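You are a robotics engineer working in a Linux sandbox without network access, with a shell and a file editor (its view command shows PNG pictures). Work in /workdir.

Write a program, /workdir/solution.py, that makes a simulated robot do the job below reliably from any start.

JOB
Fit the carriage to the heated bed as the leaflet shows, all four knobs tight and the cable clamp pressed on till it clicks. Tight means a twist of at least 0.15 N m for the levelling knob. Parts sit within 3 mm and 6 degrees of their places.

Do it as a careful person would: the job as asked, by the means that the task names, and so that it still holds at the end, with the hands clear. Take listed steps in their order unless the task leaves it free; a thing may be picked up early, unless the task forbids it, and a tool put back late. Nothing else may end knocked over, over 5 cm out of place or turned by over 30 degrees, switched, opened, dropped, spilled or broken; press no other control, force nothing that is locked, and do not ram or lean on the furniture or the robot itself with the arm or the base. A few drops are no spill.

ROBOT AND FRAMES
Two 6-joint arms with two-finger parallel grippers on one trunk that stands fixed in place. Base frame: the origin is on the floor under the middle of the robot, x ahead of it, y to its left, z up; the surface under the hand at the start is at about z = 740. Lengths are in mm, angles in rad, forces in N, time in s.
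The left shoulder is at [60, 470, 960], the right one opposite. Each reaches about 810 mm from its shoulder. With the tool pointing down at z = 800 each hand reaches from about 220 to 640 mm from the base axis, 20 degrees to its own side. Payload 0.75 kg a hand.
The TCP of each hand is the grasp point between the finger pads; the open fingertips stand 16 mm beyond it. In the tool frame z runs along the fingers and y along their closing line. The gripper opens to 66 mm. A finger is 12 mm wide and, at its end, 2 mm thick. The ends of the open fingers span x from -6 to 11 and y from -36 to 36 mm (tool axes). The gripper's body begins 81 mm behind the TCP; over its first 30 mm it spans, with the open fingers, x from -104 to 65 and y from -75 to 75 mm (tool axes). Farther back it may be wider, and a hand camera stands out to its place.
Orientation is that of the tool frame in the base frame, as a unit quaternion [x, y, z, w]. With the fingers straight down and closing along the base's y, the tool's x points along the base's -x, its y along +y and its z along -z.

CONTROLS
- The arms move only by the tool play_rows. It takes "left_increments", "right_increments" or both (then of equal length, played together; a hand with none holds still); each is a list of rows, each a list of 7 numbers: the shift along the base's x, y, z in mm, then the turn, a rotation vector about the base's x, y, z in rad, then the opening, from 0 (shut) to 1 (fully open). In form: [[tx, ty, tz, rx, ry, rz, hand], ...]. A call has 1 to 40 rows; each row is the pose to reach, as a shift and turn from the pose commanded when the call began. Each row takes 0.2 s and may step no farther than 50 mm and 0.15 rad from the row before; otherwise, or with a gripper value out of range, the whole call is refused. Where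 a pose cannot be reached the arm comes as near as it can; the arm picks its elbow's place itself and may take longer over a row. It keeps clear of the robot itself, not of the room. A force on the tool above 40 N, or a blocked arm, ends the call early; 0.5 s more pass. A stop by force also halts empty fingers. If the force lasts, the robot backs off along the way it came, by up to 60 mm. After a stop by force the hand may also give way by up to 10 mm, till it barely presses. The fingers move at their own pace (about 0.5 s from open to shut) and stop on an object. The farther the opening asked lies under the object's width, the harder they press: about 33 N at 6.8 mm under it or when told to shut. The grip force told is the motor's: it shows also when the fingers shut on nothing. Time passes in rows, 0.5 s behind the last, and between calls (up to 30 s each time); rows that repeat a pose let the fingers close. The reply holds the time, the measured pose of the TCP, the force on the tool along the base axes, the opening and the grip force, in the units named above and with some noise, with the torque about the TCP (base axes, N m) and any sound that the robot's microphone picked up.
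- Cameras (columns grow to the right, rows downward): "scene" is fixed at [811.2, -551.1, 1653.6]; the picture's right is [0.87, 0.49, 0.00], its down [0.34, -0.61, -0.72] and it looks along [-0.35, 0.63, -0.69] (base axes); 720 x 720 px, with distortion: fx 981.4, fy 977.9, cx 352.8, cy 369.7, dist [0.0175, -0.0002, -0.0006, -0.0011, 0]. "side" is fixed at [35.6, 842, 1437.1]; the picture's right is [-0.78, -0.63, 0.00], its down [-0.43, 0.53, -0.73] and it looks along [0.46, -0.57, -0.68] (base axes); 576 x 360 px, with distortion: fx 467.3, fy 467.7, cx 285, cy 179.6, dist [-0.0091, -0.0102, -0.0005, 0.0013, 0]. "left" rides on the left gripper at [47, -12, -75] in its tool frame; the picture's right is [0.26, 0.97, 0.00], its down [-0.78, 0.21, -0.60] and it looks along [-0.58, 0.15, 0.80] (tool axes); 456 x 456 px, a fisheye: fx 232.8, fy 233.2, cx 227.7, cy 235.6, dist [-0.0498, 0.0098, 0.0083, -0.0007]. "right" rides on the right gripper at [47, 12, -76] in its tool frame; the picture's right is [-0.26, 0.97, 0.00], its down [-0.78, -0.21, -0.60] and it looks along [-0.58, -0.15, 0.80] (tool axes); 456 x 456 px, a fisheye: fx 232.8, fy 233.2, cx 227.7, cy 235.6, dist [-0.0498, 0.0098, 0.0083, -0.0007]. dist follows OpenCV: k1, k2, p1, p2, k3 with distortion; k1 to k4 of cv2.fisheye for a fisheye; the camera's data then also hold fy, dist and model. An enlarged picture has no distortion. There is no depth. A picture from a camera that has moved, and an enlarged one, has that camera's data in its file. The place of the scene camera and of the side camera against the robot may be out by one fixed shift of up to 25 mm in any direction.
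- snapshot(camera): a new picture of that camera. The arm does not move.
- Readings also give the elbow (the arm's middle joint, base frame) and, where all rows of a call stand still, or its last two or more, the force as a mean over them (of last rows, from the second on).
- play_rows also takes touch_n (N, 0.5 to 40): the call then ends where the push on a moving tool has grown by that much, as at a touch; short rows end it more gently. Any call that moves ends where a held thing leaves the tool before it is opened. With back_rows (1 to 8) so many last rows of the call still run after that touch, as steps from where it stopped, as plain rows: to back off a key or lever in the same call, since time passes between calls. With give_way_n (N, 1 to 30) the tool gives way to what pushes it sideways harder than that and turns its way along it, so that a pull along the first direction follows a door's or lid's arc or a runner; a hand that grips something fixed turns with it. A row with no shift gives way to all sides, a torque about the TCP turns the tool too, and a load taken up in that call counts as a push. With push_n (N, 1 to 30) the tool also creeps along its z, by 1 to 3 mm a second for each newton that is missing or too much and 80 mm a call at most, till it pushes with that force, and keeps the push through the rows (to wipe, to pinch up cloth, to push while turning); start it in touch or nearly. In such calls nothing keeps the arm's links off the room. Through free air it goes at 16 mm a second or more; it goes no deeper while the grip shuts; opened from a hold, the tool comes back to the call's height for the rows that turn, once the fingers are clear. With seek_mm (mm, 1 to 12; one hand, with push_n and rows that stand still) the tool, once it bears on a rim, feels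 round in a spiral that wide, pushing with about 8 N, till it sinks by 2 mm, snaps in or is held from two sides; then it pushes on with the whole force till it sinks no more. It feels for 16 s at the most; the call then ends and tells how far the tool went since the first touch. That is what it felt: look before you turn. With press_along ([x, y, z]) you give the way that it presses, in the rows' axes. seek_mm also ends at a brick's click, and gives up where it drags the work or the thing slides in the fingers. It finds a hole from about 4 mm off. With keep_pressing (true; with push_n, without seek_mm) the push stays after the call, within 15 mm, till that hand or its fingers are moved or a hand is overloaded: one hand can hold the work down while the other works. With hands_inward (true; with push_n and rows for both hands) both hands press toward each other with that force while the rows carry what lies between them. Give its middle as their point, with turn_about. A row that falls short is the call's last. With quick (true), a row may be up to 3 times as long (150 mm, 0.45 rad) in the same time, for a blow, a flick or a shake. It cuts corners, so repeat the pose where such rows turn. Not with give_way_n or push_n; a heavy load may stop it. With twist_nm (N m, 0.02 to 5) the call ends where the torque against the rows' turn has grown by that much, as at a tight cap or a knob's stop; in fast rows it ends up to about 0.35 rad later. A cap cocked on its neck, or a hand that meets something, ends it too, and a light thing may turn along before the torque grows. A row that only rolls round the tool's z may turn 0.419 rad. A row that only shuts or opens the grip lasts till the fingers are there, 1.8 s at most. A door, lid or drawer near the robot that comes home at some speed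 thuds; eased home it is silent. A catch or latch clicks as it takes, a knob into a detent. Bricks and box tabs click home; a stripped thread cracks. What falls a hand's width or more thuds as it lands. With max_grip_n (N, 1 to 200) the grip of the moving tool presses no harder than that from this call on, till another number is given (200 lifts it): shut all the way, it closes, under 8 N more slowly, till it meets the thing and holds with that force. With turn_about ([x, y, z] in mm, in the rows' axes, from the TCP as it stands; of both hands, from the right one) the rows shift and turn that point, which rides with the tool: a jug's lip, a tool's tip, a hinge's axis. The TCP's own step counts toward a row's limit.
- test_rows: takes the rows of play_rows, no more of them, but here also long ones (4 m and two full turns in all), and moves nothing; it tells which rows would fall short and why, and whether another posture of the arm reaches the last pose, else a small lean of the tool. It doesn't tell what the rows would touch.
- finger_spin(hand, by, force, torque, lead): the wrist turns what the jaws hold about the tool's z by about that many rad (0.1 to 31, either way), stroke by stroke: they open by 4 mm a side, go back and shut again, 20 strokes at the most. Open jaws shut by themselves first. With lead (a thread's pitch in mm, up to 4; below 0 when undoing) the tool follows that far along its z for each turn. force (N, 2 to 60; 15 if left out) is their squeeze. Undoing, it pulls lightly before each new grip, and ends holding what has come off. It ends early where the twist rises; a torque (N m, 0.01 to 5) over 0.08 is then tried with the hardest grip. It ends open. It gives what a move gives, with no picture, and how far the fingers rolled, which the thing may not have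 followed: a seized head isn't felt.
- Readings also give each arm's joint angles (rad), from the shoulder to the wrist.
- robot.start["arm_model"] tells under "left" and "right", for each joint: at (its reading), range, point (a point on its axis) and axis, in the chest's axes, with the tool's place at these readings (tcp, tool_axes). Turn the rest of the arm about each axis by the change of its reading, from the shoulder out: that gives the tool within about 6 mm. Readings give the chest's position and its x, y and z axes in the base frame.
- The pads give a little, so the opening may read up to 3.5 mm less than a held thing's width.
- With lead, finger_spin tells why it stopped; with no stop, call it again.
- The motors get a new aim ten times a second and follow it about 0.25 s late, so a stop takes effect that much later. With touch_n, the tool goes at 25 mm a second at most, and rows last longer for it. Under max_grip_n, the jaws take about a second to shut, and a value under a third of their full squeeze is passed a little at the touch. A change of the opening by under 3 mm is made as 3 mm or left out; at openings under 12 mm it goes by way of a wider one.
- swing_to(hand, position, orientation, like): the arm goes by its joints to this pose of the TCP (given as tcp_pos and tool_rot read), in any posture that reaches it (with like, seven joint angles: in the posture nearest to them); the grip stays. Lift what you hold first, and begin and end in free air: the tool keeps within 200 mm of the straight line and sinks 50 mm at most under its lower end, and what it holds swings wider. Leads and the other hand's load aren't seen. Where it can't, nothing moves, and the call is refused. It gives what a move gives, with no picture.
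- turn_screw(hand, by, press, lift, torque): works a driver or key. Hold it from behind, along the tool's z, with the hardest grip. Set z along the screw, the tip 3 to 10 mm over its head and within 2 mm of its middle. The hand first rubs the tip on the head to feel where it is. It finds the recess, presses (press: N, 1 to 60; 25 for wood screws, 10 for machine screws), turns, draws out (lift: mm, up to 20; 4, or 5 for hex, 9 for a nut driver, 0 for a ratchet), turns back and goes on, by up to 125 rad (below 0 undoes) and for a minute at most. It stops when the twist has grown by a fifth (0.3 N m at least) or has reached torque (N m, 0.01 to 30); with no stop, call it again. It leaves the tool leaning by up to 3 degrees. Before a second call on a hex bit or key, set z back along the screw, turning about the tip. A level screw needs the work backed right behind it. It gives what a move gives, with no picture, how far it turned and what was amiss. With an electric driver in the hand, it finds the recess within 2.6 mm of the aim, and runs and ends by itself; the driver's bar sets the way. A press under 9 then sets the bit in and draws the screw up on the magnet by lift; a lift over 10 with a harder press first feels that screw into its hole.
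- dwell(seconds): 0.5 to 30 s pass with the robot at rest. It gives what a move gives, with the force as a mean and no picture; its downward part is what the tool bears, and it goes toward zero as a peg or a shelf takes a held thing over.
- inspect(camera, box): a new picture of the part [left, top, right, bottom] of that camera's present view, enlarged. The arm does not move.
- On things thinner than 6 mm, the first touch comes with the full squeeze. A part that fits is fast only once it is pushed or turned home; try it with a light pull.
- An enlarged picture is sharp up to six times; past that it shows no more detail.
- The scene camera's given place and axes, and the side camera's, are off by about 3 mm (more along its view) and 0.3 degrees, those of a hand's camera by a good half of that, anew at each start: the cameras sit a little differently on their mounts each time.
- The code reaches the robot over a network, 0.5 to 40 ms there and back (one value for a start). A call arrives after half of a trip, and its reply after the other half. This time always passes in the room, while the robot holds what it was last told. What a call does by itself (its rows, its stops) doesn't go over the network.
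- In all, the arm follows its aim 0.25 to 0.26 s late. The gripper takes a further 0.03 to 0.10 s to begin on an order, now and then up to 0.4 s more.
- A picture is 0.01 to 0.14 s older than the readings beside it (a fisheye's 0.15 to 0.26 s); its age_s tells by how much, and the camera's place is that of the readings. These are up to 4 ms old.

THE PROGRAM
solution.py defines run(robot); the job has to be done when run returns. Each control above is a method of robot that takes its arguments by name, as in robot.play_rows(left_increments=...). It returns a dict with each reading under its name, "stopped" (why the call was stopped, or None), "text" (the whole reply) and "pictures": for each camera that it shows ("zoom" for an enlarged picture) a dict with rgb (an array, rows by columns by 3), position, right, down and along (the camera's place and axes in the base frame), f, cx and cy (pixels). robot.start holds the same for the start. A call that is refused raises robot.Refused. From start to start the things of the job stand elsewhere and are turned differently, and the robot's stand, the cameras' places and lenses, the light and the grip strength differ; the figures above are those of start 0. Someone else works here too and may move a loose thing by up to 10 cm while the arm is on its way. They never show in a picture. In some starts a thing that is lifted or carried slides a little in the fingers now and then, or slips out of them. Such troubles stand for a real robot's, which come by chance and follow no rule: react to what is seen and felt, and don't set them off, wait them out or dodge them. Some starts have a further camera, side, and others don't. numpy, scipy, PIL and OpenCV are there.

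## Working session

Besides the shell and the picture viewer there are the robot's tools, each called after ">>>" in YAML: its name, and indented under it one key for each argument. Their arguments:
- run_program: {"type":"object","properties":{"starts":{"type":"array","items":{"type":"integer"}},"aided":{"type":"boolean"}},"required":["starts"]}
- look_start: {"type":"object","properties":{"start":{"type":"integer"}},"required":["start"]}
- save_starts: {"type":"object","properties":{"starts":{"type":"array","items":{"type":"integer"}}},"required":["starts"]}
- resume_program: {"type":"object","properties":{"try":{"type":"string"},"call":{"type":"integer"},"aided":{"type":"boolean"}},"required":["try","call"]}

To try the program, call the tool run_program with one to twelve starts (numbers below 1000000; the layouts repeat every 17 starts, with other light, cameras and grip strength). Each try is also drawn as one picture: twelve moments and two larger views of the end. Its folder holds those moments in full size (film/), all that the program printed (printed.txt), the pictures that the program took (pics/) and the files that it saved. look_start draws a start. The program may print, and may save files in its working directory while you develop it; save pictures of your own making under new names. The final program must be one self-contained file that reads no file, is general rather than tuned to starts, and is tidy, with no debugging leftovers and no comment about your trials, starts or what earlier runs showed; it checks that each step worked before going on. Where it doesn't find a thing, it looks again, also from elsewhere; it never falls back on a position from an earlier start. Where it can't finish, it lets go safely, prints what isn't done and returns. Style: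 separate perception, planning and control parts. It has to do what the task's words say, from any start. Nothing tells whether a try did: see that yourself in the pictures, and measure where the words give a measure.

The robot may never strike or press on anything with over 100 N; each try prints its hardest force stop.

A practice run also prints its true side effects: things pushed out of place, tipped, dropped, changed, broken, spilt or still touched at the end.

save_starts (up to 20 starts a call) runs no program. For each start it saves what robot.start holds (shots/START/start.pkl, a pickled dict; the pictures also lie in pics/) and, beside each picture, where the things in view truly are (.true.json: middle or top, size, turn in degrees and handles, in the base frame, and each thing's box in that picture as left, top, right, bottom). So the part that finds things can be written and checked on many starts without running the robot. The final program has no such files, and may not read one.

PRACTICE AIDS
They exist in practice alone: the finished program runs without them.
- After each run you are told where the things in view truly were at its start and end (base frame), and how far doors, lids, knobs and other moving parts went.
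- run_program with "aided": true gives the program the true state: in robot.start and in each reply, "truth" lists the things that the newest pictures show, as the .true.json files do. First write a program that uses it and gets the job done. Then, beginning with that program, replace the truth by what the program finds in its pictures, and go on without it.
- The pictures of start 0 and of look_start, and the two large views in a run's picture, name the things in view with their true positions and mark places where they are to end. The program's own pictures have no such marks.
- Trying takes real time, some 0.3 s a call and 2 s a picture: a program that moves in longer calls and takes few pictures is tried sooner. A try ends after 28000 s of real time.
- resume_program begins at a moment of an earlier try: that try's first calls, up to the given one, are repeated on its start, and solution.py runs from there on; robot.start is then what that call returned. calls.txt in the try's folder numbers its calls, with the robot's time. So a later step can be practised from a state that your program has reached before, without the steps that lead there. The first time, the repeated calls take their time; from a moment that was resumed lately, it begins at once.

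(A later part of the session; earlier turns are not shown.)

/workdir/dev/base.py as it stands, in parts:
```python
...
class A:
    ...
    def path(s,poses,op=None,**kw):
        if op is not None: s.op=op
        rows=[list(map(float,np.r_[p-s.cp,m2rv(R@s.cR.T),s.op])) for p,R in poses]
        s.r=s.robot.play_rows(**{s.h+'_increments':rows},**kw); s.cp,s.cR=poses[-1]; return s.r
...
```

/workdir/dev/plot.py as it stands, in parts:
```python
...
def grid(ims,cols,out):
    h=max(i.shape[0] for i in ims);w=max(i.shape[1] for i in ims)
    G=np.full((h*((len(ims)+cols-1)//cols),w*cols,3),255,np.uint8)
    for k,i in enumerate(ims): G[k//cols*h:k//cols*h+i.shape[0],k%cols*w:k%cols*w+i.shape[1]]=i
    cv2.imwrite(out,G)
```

>>> run_program:
  starts: [102,103,104,105,106]
  aided: false

```text
start 102: the program ran to its end; ended at 1584 s after 1214 calls; force stops 0; side effects: none; picture: runs/039_start102/film.png
truly, at the start (base frame, mm): heated bed middle [503.0, 302.0, 758.0], turned -94.0 degrees; bed carriage middle [386.0, 532.0, 752.0], turned -99.0 degrees; silicone spacer middle [313.0, 166.0, 749.0], turned -112.0 degrees; silicone spacer middle [434.0, -3.0, 749.0], turned -124.0 degrees; silicone spacer middle [320.0, 82.0, 749.0], turned -88.0 degrees; silicone spacer middle [449.0, -89.0, 749.0], turned -85.0 degrees; cable clamp middle [488.0, -34.0, 747.0], turned -107.0 degrees; levelling knob middle [412.0, 145.0, 747.0], turned -99.0 degrees; levelling knob middle [445.0, 56.0, 747.0], turned -111.0 degrees; levelling knob middle [580.0, 148.0, 747.0], turned -74.0 degrees; levelling knob middle [564.0, 17.0, 747.0], turned -63.0 degrees; terminal block middle [370.0, -280.0, 750.0], turned -90.0 degrees; plug-in relay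 middle [370.0, -335.0, 751.0], turned -90.0 degrees; leaflet middle [739.0, 163.0, 873.0], turned -93.0 degrees; plug-in relay middle [370.0, -390.0, 751.0], turned -90.0 degrees
truly, at the end (base frame, mm): heated bed middle [497.0, 305.0, 758.0], turned -97.0 degrees; bed carriage middle [484.0, 307.0, 773.0], turned -97.0 degrees; silicone spacer middle [547.0, 226.0, 752.0], turned -162.0 degrees; silicone spacer middle [564.0, 369.0, 752.0], turned -75.0 degrees; silicone spacer middle [421.0, 387.0, 752.0], turned 105.0 degrees; silicone spacer middle [404.0, 244.0, 752.0], turned 155.0 degrees; cable clamp middle [561.0, 297.0, 750.0], turned -97.0 degrees; levelling knob middle [421.0, 387.0, 772.0], turned 51.0 degrees; levelling knob middle [564.0, 369.0, 772.0], turned 57.0 degrees; levelling knob middle [546.0, 226.0, 772.0], turned -158.0 degrees; levelling knob middle [403.0, 244.0, 772.0], turned 158.0 degrees; plug-in relay middle [370.0, -390.0, 751.0], turned -90.0 degrees; plug-in relay middle [370.0, -335.0, 751.0], turned -90.0 degrees; terminal block middle [370.0, -280.0, 750.0], turned -90.0 degrees; main board middle [490.0, -370.0, 752.0], turned -90.0 degrees; controller casing middle [490.0, -530.0, 769.0], turned -90.0 degrees
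spacer: it cannot be fitted as it is held
The carriage is fitted.

start 103: the program ran to its end; ended at 1558 s after 1219 calls; force stops 0; side effects: none; picture: runs/039_start103/film.png
truly, at the start (base frame, mm): heated bed middle [516.0, 291.0, 758.0], turned -94.0 degrees; bed carriage middle [383.0, 510.0, 752.0], turned -76.0 degrees; silicone spacer middle [317.0, 120.0, 749.0], turned -86.0 degrees; silicone spacer middle [304.0, 82.0, 749.0], turned -76.0 degrees; silicone spacer middle [427.0, -25.0, 749.0], turned -109.0 degrees; silicone spacer middle [351.0, -54.0, 749.0], turned -126.0 degrees; cable clamp middle [546.0, -42.0, 747.0], turned -104.0 degrees; levelling knob middle [409.0, 117.0, 747.0], turned -73.0 degrees; levelling knob middle [347.0, 168.0, 747.0], turned -75.0 degrees; levelling knob middle [489.0, 123.0, 747.0], turned -99.0 degrees; levelling knob middle [589.0, 141.0, 747.0], turned -68.0 degrees; terminal block middle [370.0, -280.0, 750.0], turned -90.0 degrees; plug-in relay middle [370.0, -335.0, 751.0], turned -90.0 degrees; plug-in relay middle [370.0, -390.0, 751.0], turned -90.0 degrees; main board middle [490.0, -370.0, 752.0], turned -90.0 degrees
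truly, at the end (base frame, mm): heated bed middle [511.0, 295.0, 758.0], turned -95.0 degrees; bed carriage middle [499.0, 296.0, 773.0], turned -95.0 degrees; silicone spacer middle [564.0, 218.0, 752.0], turned 167.0 degrees; silicone spacer middle [433.0, 375.0, 752.0], turned 108.0 degrees; silicone spacer middle [577.0, 361.0, 752.0], turned -99.0 degrees; silicone spacer middle [420.0, 231.0, 752.0], turned 110.0 degrees; cable clamp middle [576.0, 289.0, 750.0], turned -95.0 degrees; levelling knob middle [577.0, 361.0, 772.0], turned 108.0 degrees; levelling knob middle [433.0, 375.0, 772.0], turned 79.0 degrees; levelling knob middle [563.0, 218.0, 772.0], turned -176.0 degrees; levelling knob middle [420.0, 231.0, 772.0], turned 158.0 degrees; plug-in relay middle [370.0, -390.0, 751.0], turned -90.0 degrees; plug-in relay middle [370.0, -335.0, 751.0], turned -90.0 degrees; terminal block middle [370.0, -280.0, 750.0], turned -90.0 degrees; main board middle [490.0, -370.0, 752.0], turned -90.0 degrees; controller casing middle [490.0, -530.0, 769.0], turned -90.0 degrees
spacer: it cannot be fitted as it is held
spacer: the bed is not where it was seen
The carriage is fitted.

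start 104: the program ran to its end; ended at 1724 s after 1492 calls; force stops 0; side effects: none; picture: runs/039_start104/film.png
truly, at the start (base frame, mm): heated bed middle [410.0, 269.0, 758.0], turned -92.0 degrees; bed carriage middle [421.0, 550.0, 752.0], turned -75.0 degrees; silicone spacer middle [341.0, 150.0, 749.0], turned -68.0 degrees; silicone spacer middle [353.0, 63.0, 749.0], turned -104.0 degrees; silicone spacer middle [309.0, 3.0, 749.0], turned -120.0 degrees; silicone spacer middle [459.0, -66.0, 749.0], turned -113.0 degrees; cable clamp middle [554.0, -46.0, 747.0], turned -123.0 degrees; levelling knob middle [413.0, 95.0, 747.0], turned -101.0 degrees; levelling knob middle [422.0, 15.0, 747.0], turned -81.0 degrees; levelling knob middle [577.0, 227.0, 747.0], turned -90.0 degrees; levelling knob middle [518.0, 79.0, 747.0], turned -77.0 degrees; terminal block middle [370.0, -280.0, 750.0], turned -90.0 degrees; plug-in relay middle [370.0, -335.0, 751.0], turned -90.0 degrees; plug-in relay middle [370.0, -390.0, 751.0], turned -90.0 degrees; main board middle [490.0, -370.0, 752.0], turned -90.0 degrees; leaflet middle [750.0, 186.0, 873.0], turned -81.0 degrees
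truly, at the end (base frame, mm): heated bed middle [402.0, 271.0, 758.0], turned -91.0 degrees; bed carriage middle [390.0, 271.0, 773.0], turned -91.0 degrees; silicone spacer middle [460.0, 198.0, 752.0], turned -142.0 degrees; silicone spacer middle [318.0, 345.0, 752.0], turned 67.0 degrees; silicone spacer middle [463.0, 342.0, 752.0], turned 155.0 degrees; silicone spacer middle [315.0, 201.0, 752.0], turned 156.0 degrees; cable clamp middle [467.0, 270.0, 750.0], turned -91.0 degrees; levelling knob middle [460.0, 198.0, 772.0], turned -172.0 degrees; levelling knob middle [316.0, 201.0, 772.0], turned 69.0 degrees; levelling knob middle [319.0, 345.0, 772.0], turned 70.0 degrees; levelling knob middle [463.0, 342.0, 772.0], turned 14.0 degrees; plug-in relay middle [370.0, -390.0, 751.0], turned -90.0 degrees; plug-in relay middle [370.0, -335.0, 751.0], turned -90.0 degrees; terminal block middle [370.0, -280.0, 750.0], turned -90.0 degrees; main board middle [490.0, -370.0, 752.0], turned -90.0 degrees; controller casing middle [490.0, -530.0, 769.0], turned -90.0 degrees
spacer: it cannot be fitted as it is held
The carriage is fitted.

start 105: the program ran to its end; ended at 1611 s after 1298 calls; force stops 0; side effects: none; picture: runs/039_start105/film.png
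truly, at the start (base frame, mm): heated bed middle [470.0, 287.0, 758.0], turned -89.0 degrees; bed carriage middle [452.0, 516.0, 752.0], turned -127.0 degrees; silicone spacer middle [467.0, 120.0, 749.0], turned -54.0 degrees; silicone spacer middle [387.0, 44.0, 749.0], turned -123.0 degrees; silicone spacer middle [367.0, -11.0, 749.0], turned -107.0 degrees; silicone spacer middle [371.0, -87.0, 749.0], turned -106.0 degrees; cable clamp middle [459.0, -89.0, 747.0], turned -71.0 degrees; levelling knob middle [411.0, 119.0, 747.0], turned -103.0 degrees; levelling knob middle [446.0, 32.0, 747.0], turned -94.0 degrees; levelling knob middle [533.0, 123.0, 747.0], turned -61.0 degrees; levelling knob middle [576.0, 36.0, 747.0], turned -70.0 degrees; terminal block middle [370.0, -280.0, 750.0], turned -90.0 degrees; plug-in relay middle [370.0, -335.0, 751.0], turned -90.0 degrees; plug-in relay middle [370.0, -390.0, 751.0], turned -90.0 degrees; main board middle [490.0, -370.0, 752.0], turned -90.0 degrees; leaflet middle [736.0, 351.0, 873.0], turned -98.0 degrees
truly, at the end (base frame, mm): heated bed middle [459.0, 293.0, 758.0], turned -91.0 degrees; bed carriage middle [446.0, 292.0, 773.0], turned -91.0 degrees; silicone spacer middle [517.0, 219.0, 752.0], turned -101.0 degrees; silicone spacer middle [376.0, 366.0, 752.0], turned 50.0 degrees; silicone spacer middle [520.0, 363.0, 752.0], turned 156.0 degrees; silicone spacer middle [373.0, 222.0, 752.0], turned 158.0 degrees; cable clamp middle [524.0, 291.0, 750.0], turned -91.0 degrees; levelling knob middle [376.0, 366.0, 772.0], turned 26.0 degrees; levelling knob middle [520.0, 363.0, 772.0], turned 99.0 degrees; levelling knob middle [517.0, 219.0, 772.0], turned 52.0 degrees; levelling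 knob middle [373.0, 222.0, 772.0], turned 151.0 degrees; plug-in relay middle [370.0, -390.0, 751.0], turned -90.0 degrees; plug-in relay middle [370.0, -335.0, 751.0], turned -90.0 degrees; terminal block middle [370.0, -280.0, 750.0], turned -90.0 degrees; main board middle [490.0, -370.0, 752.0], turned -90.0 degrees; controller casing middle [490.0, -530.0, 769.0], turned -90.0 degrees
The carriage is fitted.

start 106: the program ran to its end; ended at 1521 s after 1147 calls; force stops 0; side effects: none; picture: runs/039_start106/film.png
truly, at the start (base frame, mm): heated bed middle [456.0, 311.0, 758.0], turned -88.0 degrees; bed carriage middle [420.0, 532.0, 752.0], turned -95.0 degrees; silicone spacer middle [342.0, 135.0, 749.0], turned -110.0 degrees; silicone spacer middle [386.0, 85.0, 749.0], turned -102.0 degrees; silicone spacer middle [314.0, 52.0, 749.0], turned -105.0 degrees; silicone spacer middle [379.0, -49.0, 749.0], turned -78.0 degrees; cable clamp middle [463.0, -22.0, 747.0], turned -76.0 degrees; levelling knob middle [438.0, 138.0, 747.0], turned -92.0 degrees; levelling knob middle [457.0, 63.0, 747.0], turned -87.0 degrees; levelling knob middle [531.0, 146.0, 747.0], turned -114.0 degrees; levelling knob middle [526.0, 42.0, 747.0], turned -91.0 degrees; terminal block middle [370.0, -280.0, 750.0], turned -90.0 degrees; plug-in relay middle [370.0, -335.0, 751.0], turned -90.0 degrees; leaflet middle [744.0, 220.0, 873.0], turned -83.0 degrees; plug-in relay middle [370.0, -390.0, 751.0], turned -90.0 degrees
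truly, at the end (base frame, mm): heated bed middle [452.0, 311.0, 758.0], turned -89.0 degrees; bed carriage middle [440.0, 311.0, 773.0], turned -89.0 degrees; silicone spacer middle [512.0, 240.0, 752.0], turned -156.0 degrees; silicone spacer middle [367.0, 383.0, 752.0], turned 74.0 degrees; silicone spacer middle [510.0, 384.0, 752.0], turned 159.0 degrees; silicone spacer middle [369.0, 238.0, 752.0], turned -157.0 degrees; cable clamp middle [517.0, 312.0, 750.0], turned -89.0 degrees; levelling knob middle [366.0, 382.0, 772.0], turned 38.0 degrees; levelling knob middle [510.0, 384.0, 772.0], turned 98.0 degrees; levelling knob middle [512.0, 240.0, 772.0], turned 177.0 degrees; levelling knob middle [368.0, 238.0, 772.0], turned 126.0 degrees; plug-in relay middle [370.0, -390.0, 751.0], turned -90.0 degrees; plug-in relay middle [370.0, -335.0, 751.0], turned -90.0 degrees; terminal block middle [370.0, -280.0, 750.0], turned -90.0 degrees; main board middle [490.0, -370.0, 752.0], turned -90.0 degrees; controller casing middle [490.0, -530.0, 769.0], turned -90.0 degrees
cable clamp: the fingers did not take it
carriage: the arm was stopped on its way
The carriage is fitted.
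```

```bash
cd /workdir && md5sum solution.py dev/versions/v1.py && ls runs/039_start106 runs/039_start106/film && head -c 1500 runs/039_start106/calls.txt && echo ... && grep -n -i -E "snap|click|thud|crack|heard" runs/039_start106/calls.txt | grep -v snapshot | head; cat runs/039_start10*/printed.txt
```

```text
f2721bd1184ac1af88be64f3c32f12db  solution.py
f2721bd1184ac1af88be64f3c32f12db  dev/versions/v1.py
runs/039_start106:
calls.txt
film
film.png
pics
printed.txt
solution.py

runs/039_start106/film:
00_0s.png
01_50s.png
02_109s.png
03_165s.png
04_255s.png
05_355s.png
06_550s.png
07_751s.png
08_928s.png
09_1096s.png
10_1356s.png
11_1521s.png
1 0.8 s swing_to
2 1.5 s swing_to
3 8.9 s play_rows
4 11.9 s play_rows
5 12.9 s dwell
6 12.9 s snapshot
7 13.2 s snapshot
8 22.6 s play_rows
9 25.0 s play_rows
10 26.0 s dwell
11 26.0 s snapshot
12 30.0 s play_rows
13 31.0 s dwell
14 31.1 s snapshot
15 36.4 s play_rows
16 37.5 s dwell
17 37.5 s snapshot
18 41.8 s play_rows
19 42.8 s dwell
20 42.8 s snapshot
21 49.6 s play_rows
22 50.6 s dwell
23 50.7 s snapshot
24 58.7 s play_rows
25 59.8 s dwell
26 59.8 s snapshot
27 60.0 s inspect
28 64.5 s play_rows
29 65.6 s dwell
30 65.6 s snapshot
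31 70.8 s play_rows
32 71.8 s dwell
33 71.9 s snapshot
34 77.7 s play_rows
35 78.8 s dwell
36 78.8 s snapshot
37 82.8 s play_rows
38 83.9 s dwell
39 83.9 s snapshot
40 92.9 s play_rows
41 95.0 s play_rows
42 96.1 s dwell
43 96.1 s snapshot
44 96.3 s inspect
45 103.1 s play_rows
46 104.1 s dwell
47 104.2 s snapshot
48 104.5 s inspect
49 104.5 s inspect
50 104.6 s inspect
51 104.7 s inspect
52 104.7 s inspect
53 104.9 s inspect
54 105.0 s inspect
55 105.1 s inspect
56 109.0 s play_rows
57 110.0 s dwell
58 110.1 s snapshot
59 110.5 s inspect
60 118.9 s play_rows
61 119.9 s dwell
62 120.0 s snapshot
63 128.8 s play_rows
64 131.9 s play_rows
65 133.0 s dwell
66 133.0 s snapshot
67 137.7 s play_rows
68 138.7 s dwell
69 138.7 s snapshot
70 142.8 s play_rows
71 143.9 s dwell
72 143.9 s snapshot
73 144.1 s inspect
74 146.9 s play_rows
75 147.9 s dwell
76 148.0 s snapshot
77 148.2 s inspect
78 151.9 s play_rows
79 152.9 s dwell
80 152.9 s snapshot
81 15...
spacer: it cannot be fitted as it is held
The carriage is fitted.
spacer: it cannot be fitted as it is held
spacer: the bed is not where it was seen
The carriage is fitted.
spacer: it cannot be fitted as it is held
The carriage is fitted.
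The carriage is fitted.
cable clamp: the fingers did not take it
carriage: the arm was stopped on its way
The carriage is fitted.
```

View /workdir/runs/039_start106/film.png

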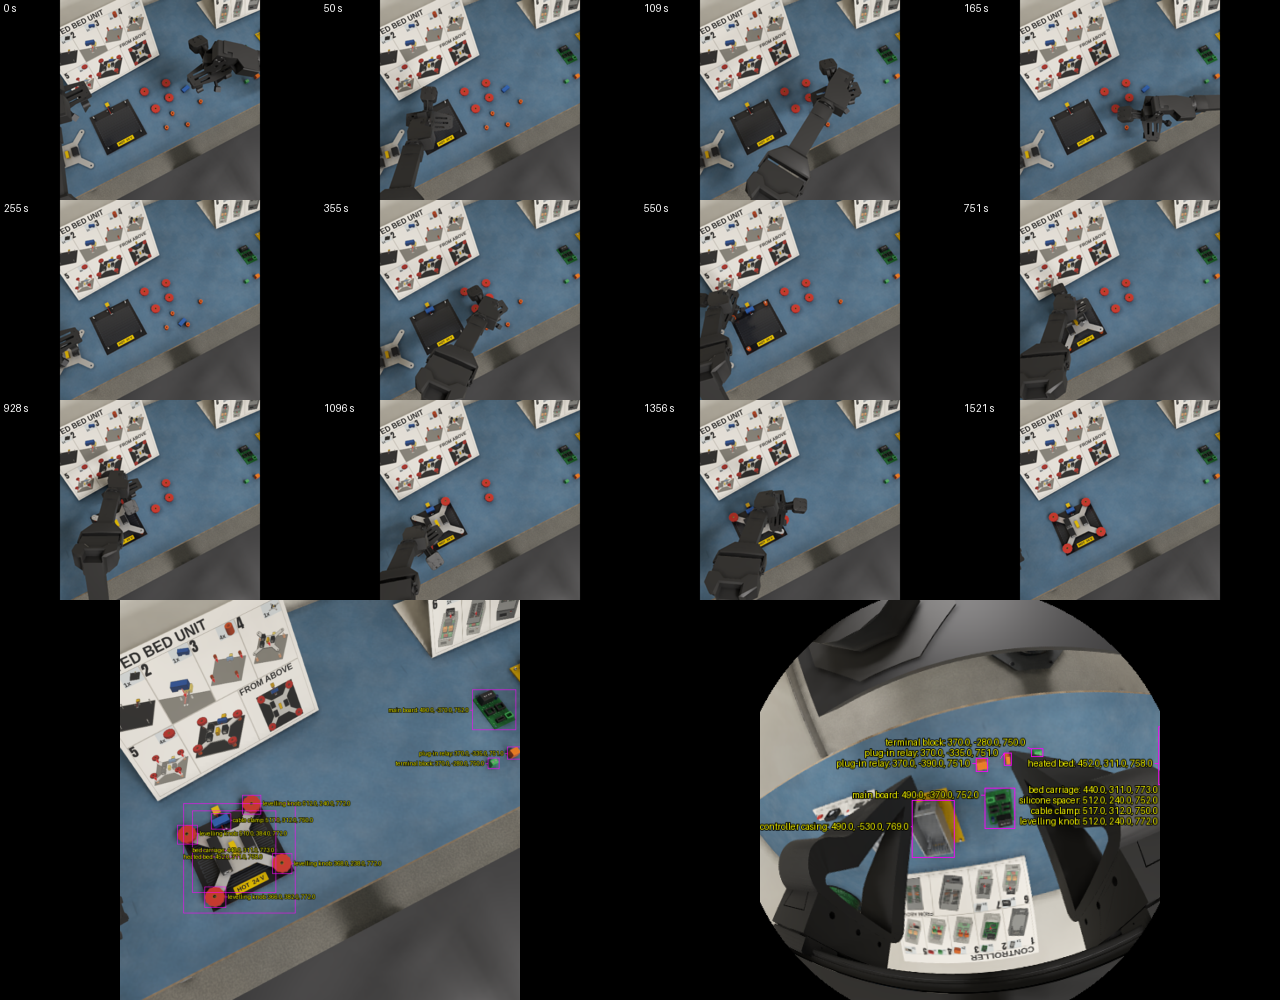

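```bash
cd /workdir && ls runs/039_start106/pics | wc -l; wc -l runs/039_start106/calls.txt; ls runs/039_start106/pics/*.png | sed 's/.*\///' | tr '\n' ' ' | cut -c1-2600; echo; cat runs/039_start106/pics/007_left.json | head -c 700; echo; grep -n -B12 -A3 "cannot be fitted" runs/035_start67/trace.txt | cut -c1-170
```

```text
468
1147 runs/039_start106/calls.txt
000_left.png 000_right.png 000_scene.png 000_side.png 007_left.png 008_left.png 013_left.png 017_left.png 021_left.png 025_left.png 029_left.png 033_left.png 034_zoom.png 038_left.png 042_left.png 046_left.png 050_left.png 055_left.png 056_zoom.png 060_left.png 061_zoom.png 062_zoom.png 063_zoom.png 064_zoom.png 065_zoom.png 066_zoom.png 067_zoom.png 068_zoom.png 072_left.png 073_zoom.png 077_right.png 082_right.png 086_right.png 089_right.png 090_zoom.png 094_right.png 095_zoom.png 098_right.png 099_zoom.png 1004_zoom.png 1005_left.png 1010_left.png 1011_zoom.png 1014_left.png 1015_zoom.png 1026_zoom.png 1032_zoom.png 1038_zoom.png 103_right.png 1044_zoom.png 104_zoom.png 1050_zoom.png 1057_zoom.png 1063_zoom.png 1078_zoom.png 107_right.png 1082_left.png 1083_zoom.png 108_zoom.png 1093_zoom.png 1098_zoom.png 1099_left.png 1106_zoom.png 1107_left.png 112_right.png 1133_zoom.png 1134_left.png 1139_left.png 113_zoom.png 1140_zoom.png 1143_left.png 1144_zoom.png 1157_zoom.png 1164_zoom.png 116_right.png 1170_zoom.png 1176_zoom.png 117_zoom.png 1182_zoom.png 1188_zoom.png 1205_zoom.png 121_right.png 122_zoom.png 125_right.png 126_zoom.png 127_zoom.png 140_zoom.png 160_left.png 161_zoom.png 176_left.png 180_left.png 183_left.png 184_zoom.png 187_left.png 191_left.png 194_left.png 195_zoom.png 208_zoom.png 211_zoom.png 212_left.png 224_zoom.png 225_left.png 244_zoom.png 245_left.png 250_left.png 251_zoom.png 252_left.png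 253_zoom.png 271_left.png 272_zoom.png 276_left.png 277_zoom.png 288_zoom.png 292_zoom.png 293_left.png 300_zoom.png 301_left.png 332_zoom.png 333_left.png 338_left.png 339_zoom.png 343_left.png 344_zoom.png 345_zoom.png 355_zoom.png 360_zoom.png 361_left.png 367_zoom.png 368_left.png 397_zoom.png 398_left.png 403_left.png 404_zoom.png 410_left.png 411_zoom.png 420_zoom.png 425_zoom.png 426_left.png 433_zoom.png 434_left.png 467_zoom.png 468_left.png 473_left.png 474_zoom.png 477_left.png 478_zoom.png 479_zoom.png 491_zoom.png 495_zoom.png 496_left.png 503_zoom.png 504_left.png 537_zoom.png 538_left.png 543_left.png 544_zoom.png 548_left.png 549_left.png 565_left.png 568_left.png 572_left.png 575_left.png 578_left.png 579_left.png 580_left.png 583_left.png 584_left.png 585_left.png 588_left.png 589_left.png 590_left.png 593_left.png 594_left.png 595_left.png 599_left.png 600_left.png 611_left.png 614_left.png 615_left.png 621_left.png 622_left.png 660_left.png 661_left.png 666_left.png 667_left.png 670_left.png 671_zoom.png 672_zoom.png 686_zoom.png 689_zoom.png 690_left.png 701_zoom.png 702_left.png 721_zoom.png 722_left.png 727_left.png 728_

{"position": [382.2, 279.6, 1044.1], "right": [-0.2603, 0.9655, 0.0066], "down": [0.7806, 0.2064, 0.59], "along": [0.5683, 0.1587, -0.8074], "f": 232.8, "cx": 227.7, "cy": 235.6, "fy": 233.2, "dist": [-0.0498, 0.0098, 0.0083, -0.0007], "model": "fisheye", "age_s": 0.235}
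116-[325 370] release left
117-[328 374] see_seated
118-[330 375]  bed True 0.86/638 [ 0.13 0.29 -0.46 0.1 -0.1 0.02]
119-[331 375]  standing spacer 0.86/94 [407.81 382.3 745.77] [ 0.15 -0.01 1.2 ] T(398,380,752 y41 t0)
120-[331 375]===== 3 spacer T(471,297,758 y-98 t0)
121-[331 375] fetch
122-[331 375]  pick left [453.79 -39.65 742.43]
123-[336 387]   standing spacer 1.00/110 [453.05 -39.95 744.1 ] [-0.74 -0.3 1.67] T(440,-43,749 y-109 t0)
124-[342 395]    settle 5 [-0.14 0.43 -1.7 ]
125-[343 397]   gripped left 13.8 tilt 0.35 open 31 yaw -0.53
126-[346 400]   held 0.68/75 [ 0.42 -0.12 -0.19 -0.25 -0.24 -0. ]
127-[346 400] land
128:[346 400]  TROUBLE in land it cannot be fitted as it is held
129-[346 400]withdraw
130-[346 400] put_down left
131-[360 417]  lower 12 end [ 0.39 1.19 -2.93 0.38 0.22 0.45 7. ]
```

```bash
cd /workdir && cat > dev/pics.py <<'EOF'
import glob,cv2,numpy as np,sys,re,os
sys.path.insert(0,'/workdir/dev')
from plot import grid
run=sys.argv[1]; cols=int(sys.argv[2]); size=int(sys.argv[3]); want=sys.argv[4:]
fs={int(os.path.basename(f).split('_')[0]):f for f in glob.glob(f'/workdir/runs/{run}/pics/*.png')}
ns=[]
for w in want:
    if '-' in w: a,b=map(int,w.split('-')); ns+=[n for n in sorted(fs) if a<=n<=b]
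    else: ns.append(int(w))
ims=[]
for n in ns:
    im=cv2.resize(cv2.imread(fs[n]),(size,size),interpolation=cv2.INTER_AREA)
    for c,t in (((255,255,255),3),((0,0,0),1)): cv2.putText(im,os.path.basename(fs[n])[:-4],(4,16),0,.5,c,t)
    ims.append(im)
grid(ims,cols,'/workdir/v/a.png')
EOF
python3 dev/pics.py 039_start106 4 330 125-195 548 549 565 568 572
```

```text
(no output)
```

View /workdir/v/a.png

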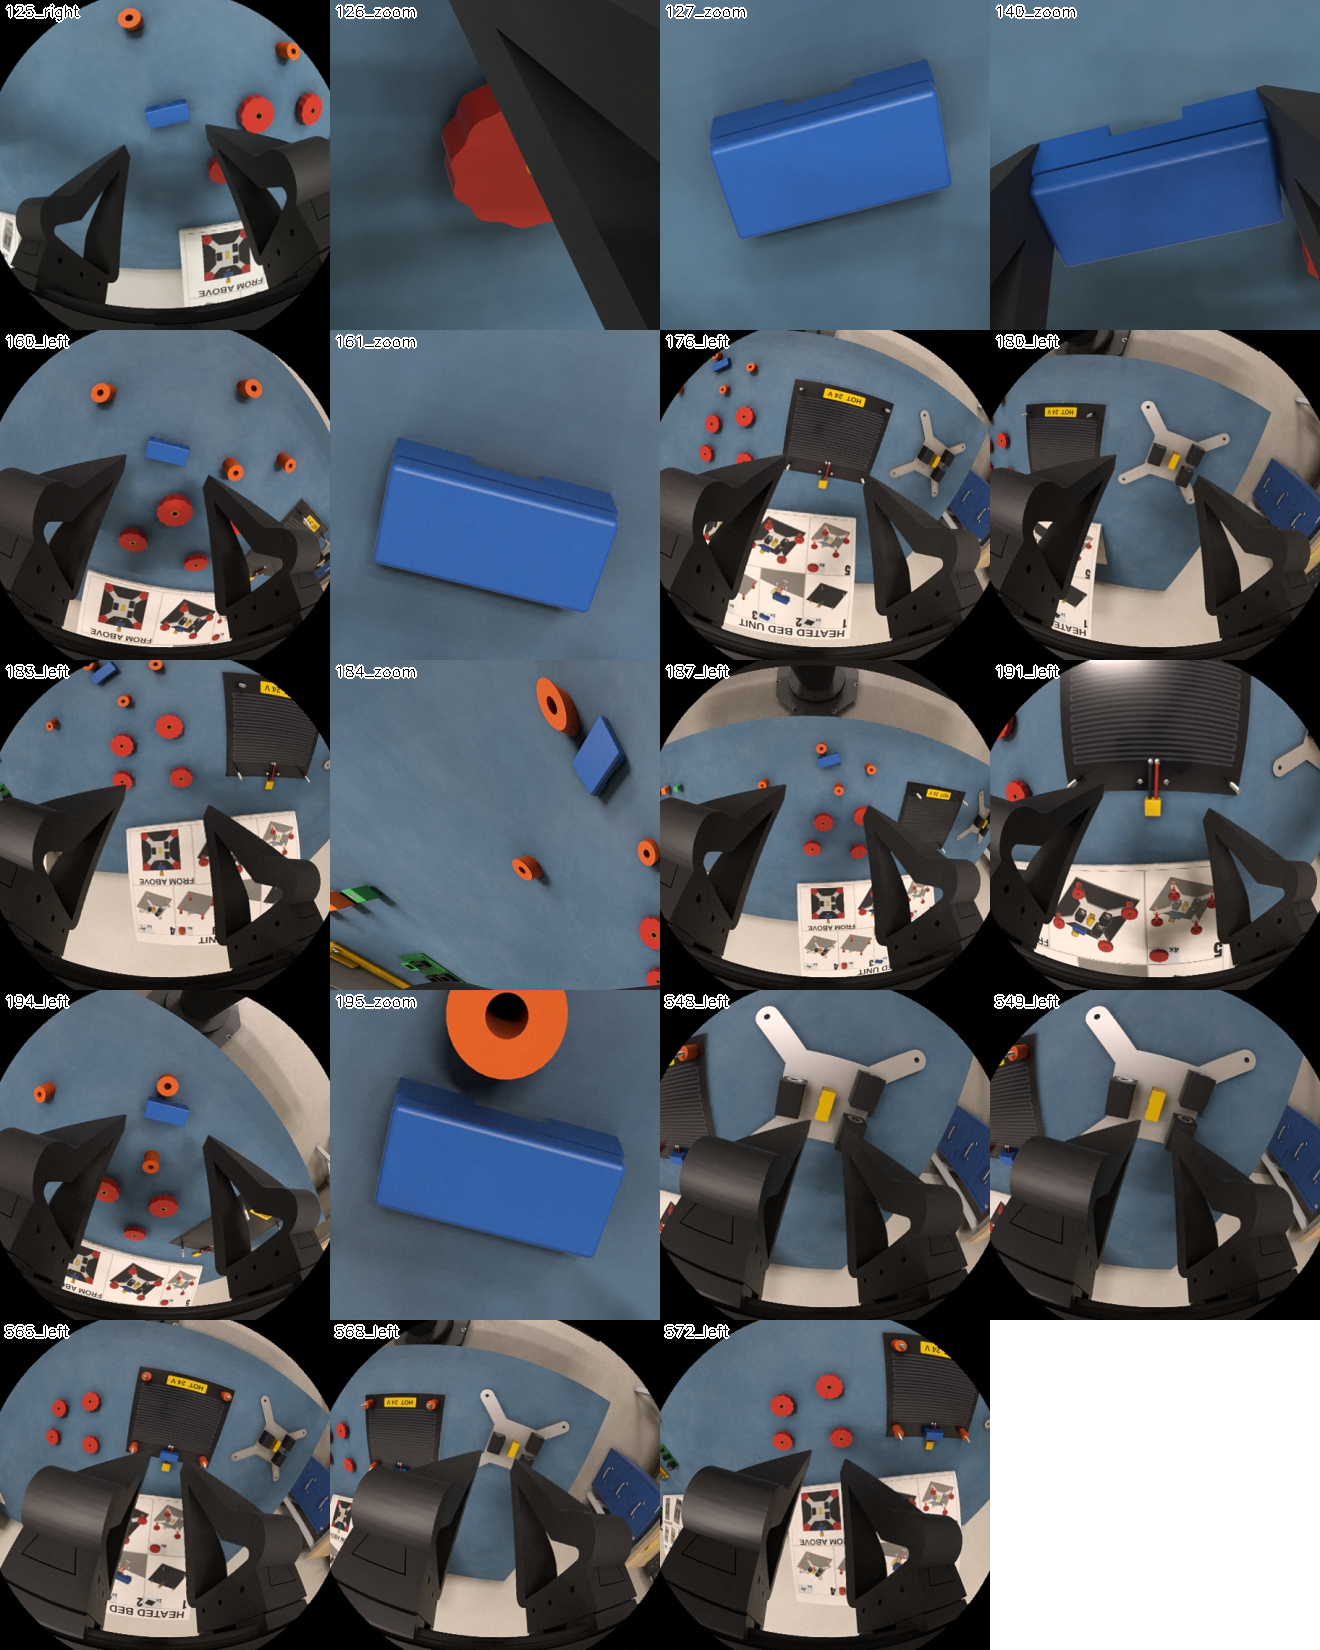

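```bash
cd /workdir && grep -v -E "^[0-9]+ [0-9.]+ s [a-z_]+$" runs/039_start10*/calls.txt | head; python3 - <<'EOF'
import glob,json,os,numpy as np
for f in sorted(glob.glob('/workdir/runs/039_start103/pics/*_left.json'),key=lambda f:int(os.path.basename(f).split('_')[0])):
    n=int(os.path.basename(f).split('_')[0])
    if 150<n<720: d=json.load(open(f)); print(n,[int(x) for x in d['position']],end='; ')
EOF
```

```text
159 [397, 48, 891]; 176 [538, 279, 913]; 189 [536, 277, 859]; 211 [533, 279, 842]; 216 [534, 278, 891]; 220 [535, 281, 890]; 239 [535, 281, 894]; 244 [292, 86, 891]; 262 [530, 248, 893]; 268 [530, 248, 880]; 301 [530, 247, 855]; 309 [534, 245, 891]; 316 [532, 246, 878]; 334 [532, 247, 871]; 359 [377, 271, 1046]; 362 [322, 469, 1026]; 365 [367, 159, 987]; 369 [274, 53, 1026]; 372 [525, 219, 900]; 375 [415, 68, 891]; 393 [531, 246, 902]; 402 [531, 247, 882]; 435 [530, 247, 838]; 440 [531, 247, 888]; 445 [270, 117, 890]; 466 [479, 347, 899]; 474 [482, 346, 884]; 504 [480, 347, 838]; 509 [481, 345, 889]; 514 [406, 38, 879]; 532 [623, 413, 899]; 540 [621, 414, 871]; 563 [376, 272, 1045]; 566 [321, 471, 1026]; 570 [367, 160, 987]; 573 [274, 54, 1026]; 576 [535, 360, 901]; 579 [492, 442, 889]; 599 [557, 322, 894]; 607 [556, 320, 882]; 637 [555, 321, 840]; 642 [556, 321, 892]; 647 [299, -38, 886]; 664 [461, 274, 887]; 673 [461, 275, 877]; 706 [461, 274, 834]; 711 [462, 273, 884]; 716 [342, 489, 891]; 717 [342, 489, 891]; 
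```

```bash
cd /workdir && python3 dev/pics.py 039_start103 4 360 300-375
```

```text
(no output)
```

View /workdir/v/a.png

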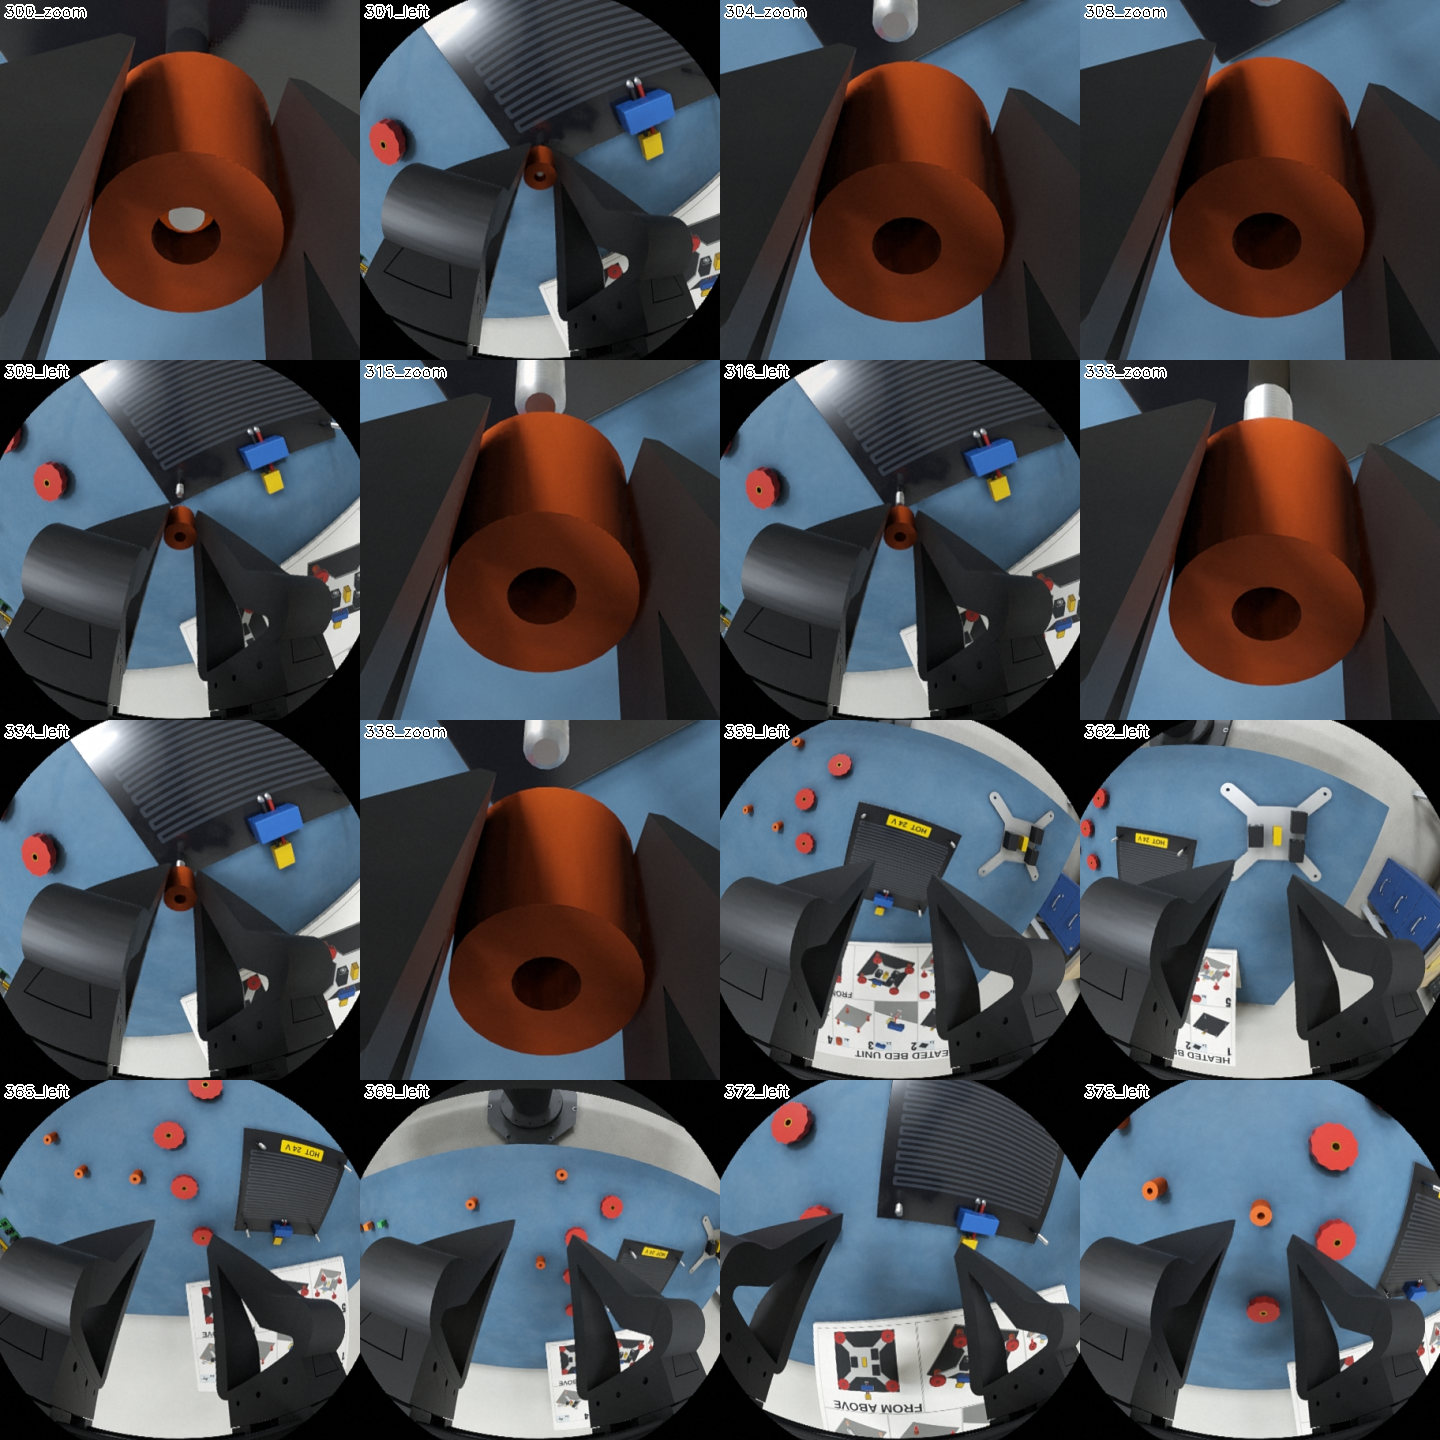

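```bash
cd /workdir && python3 dev/pics.py 039_start103 3 456 514-541 599
```

```text
(no output)
```

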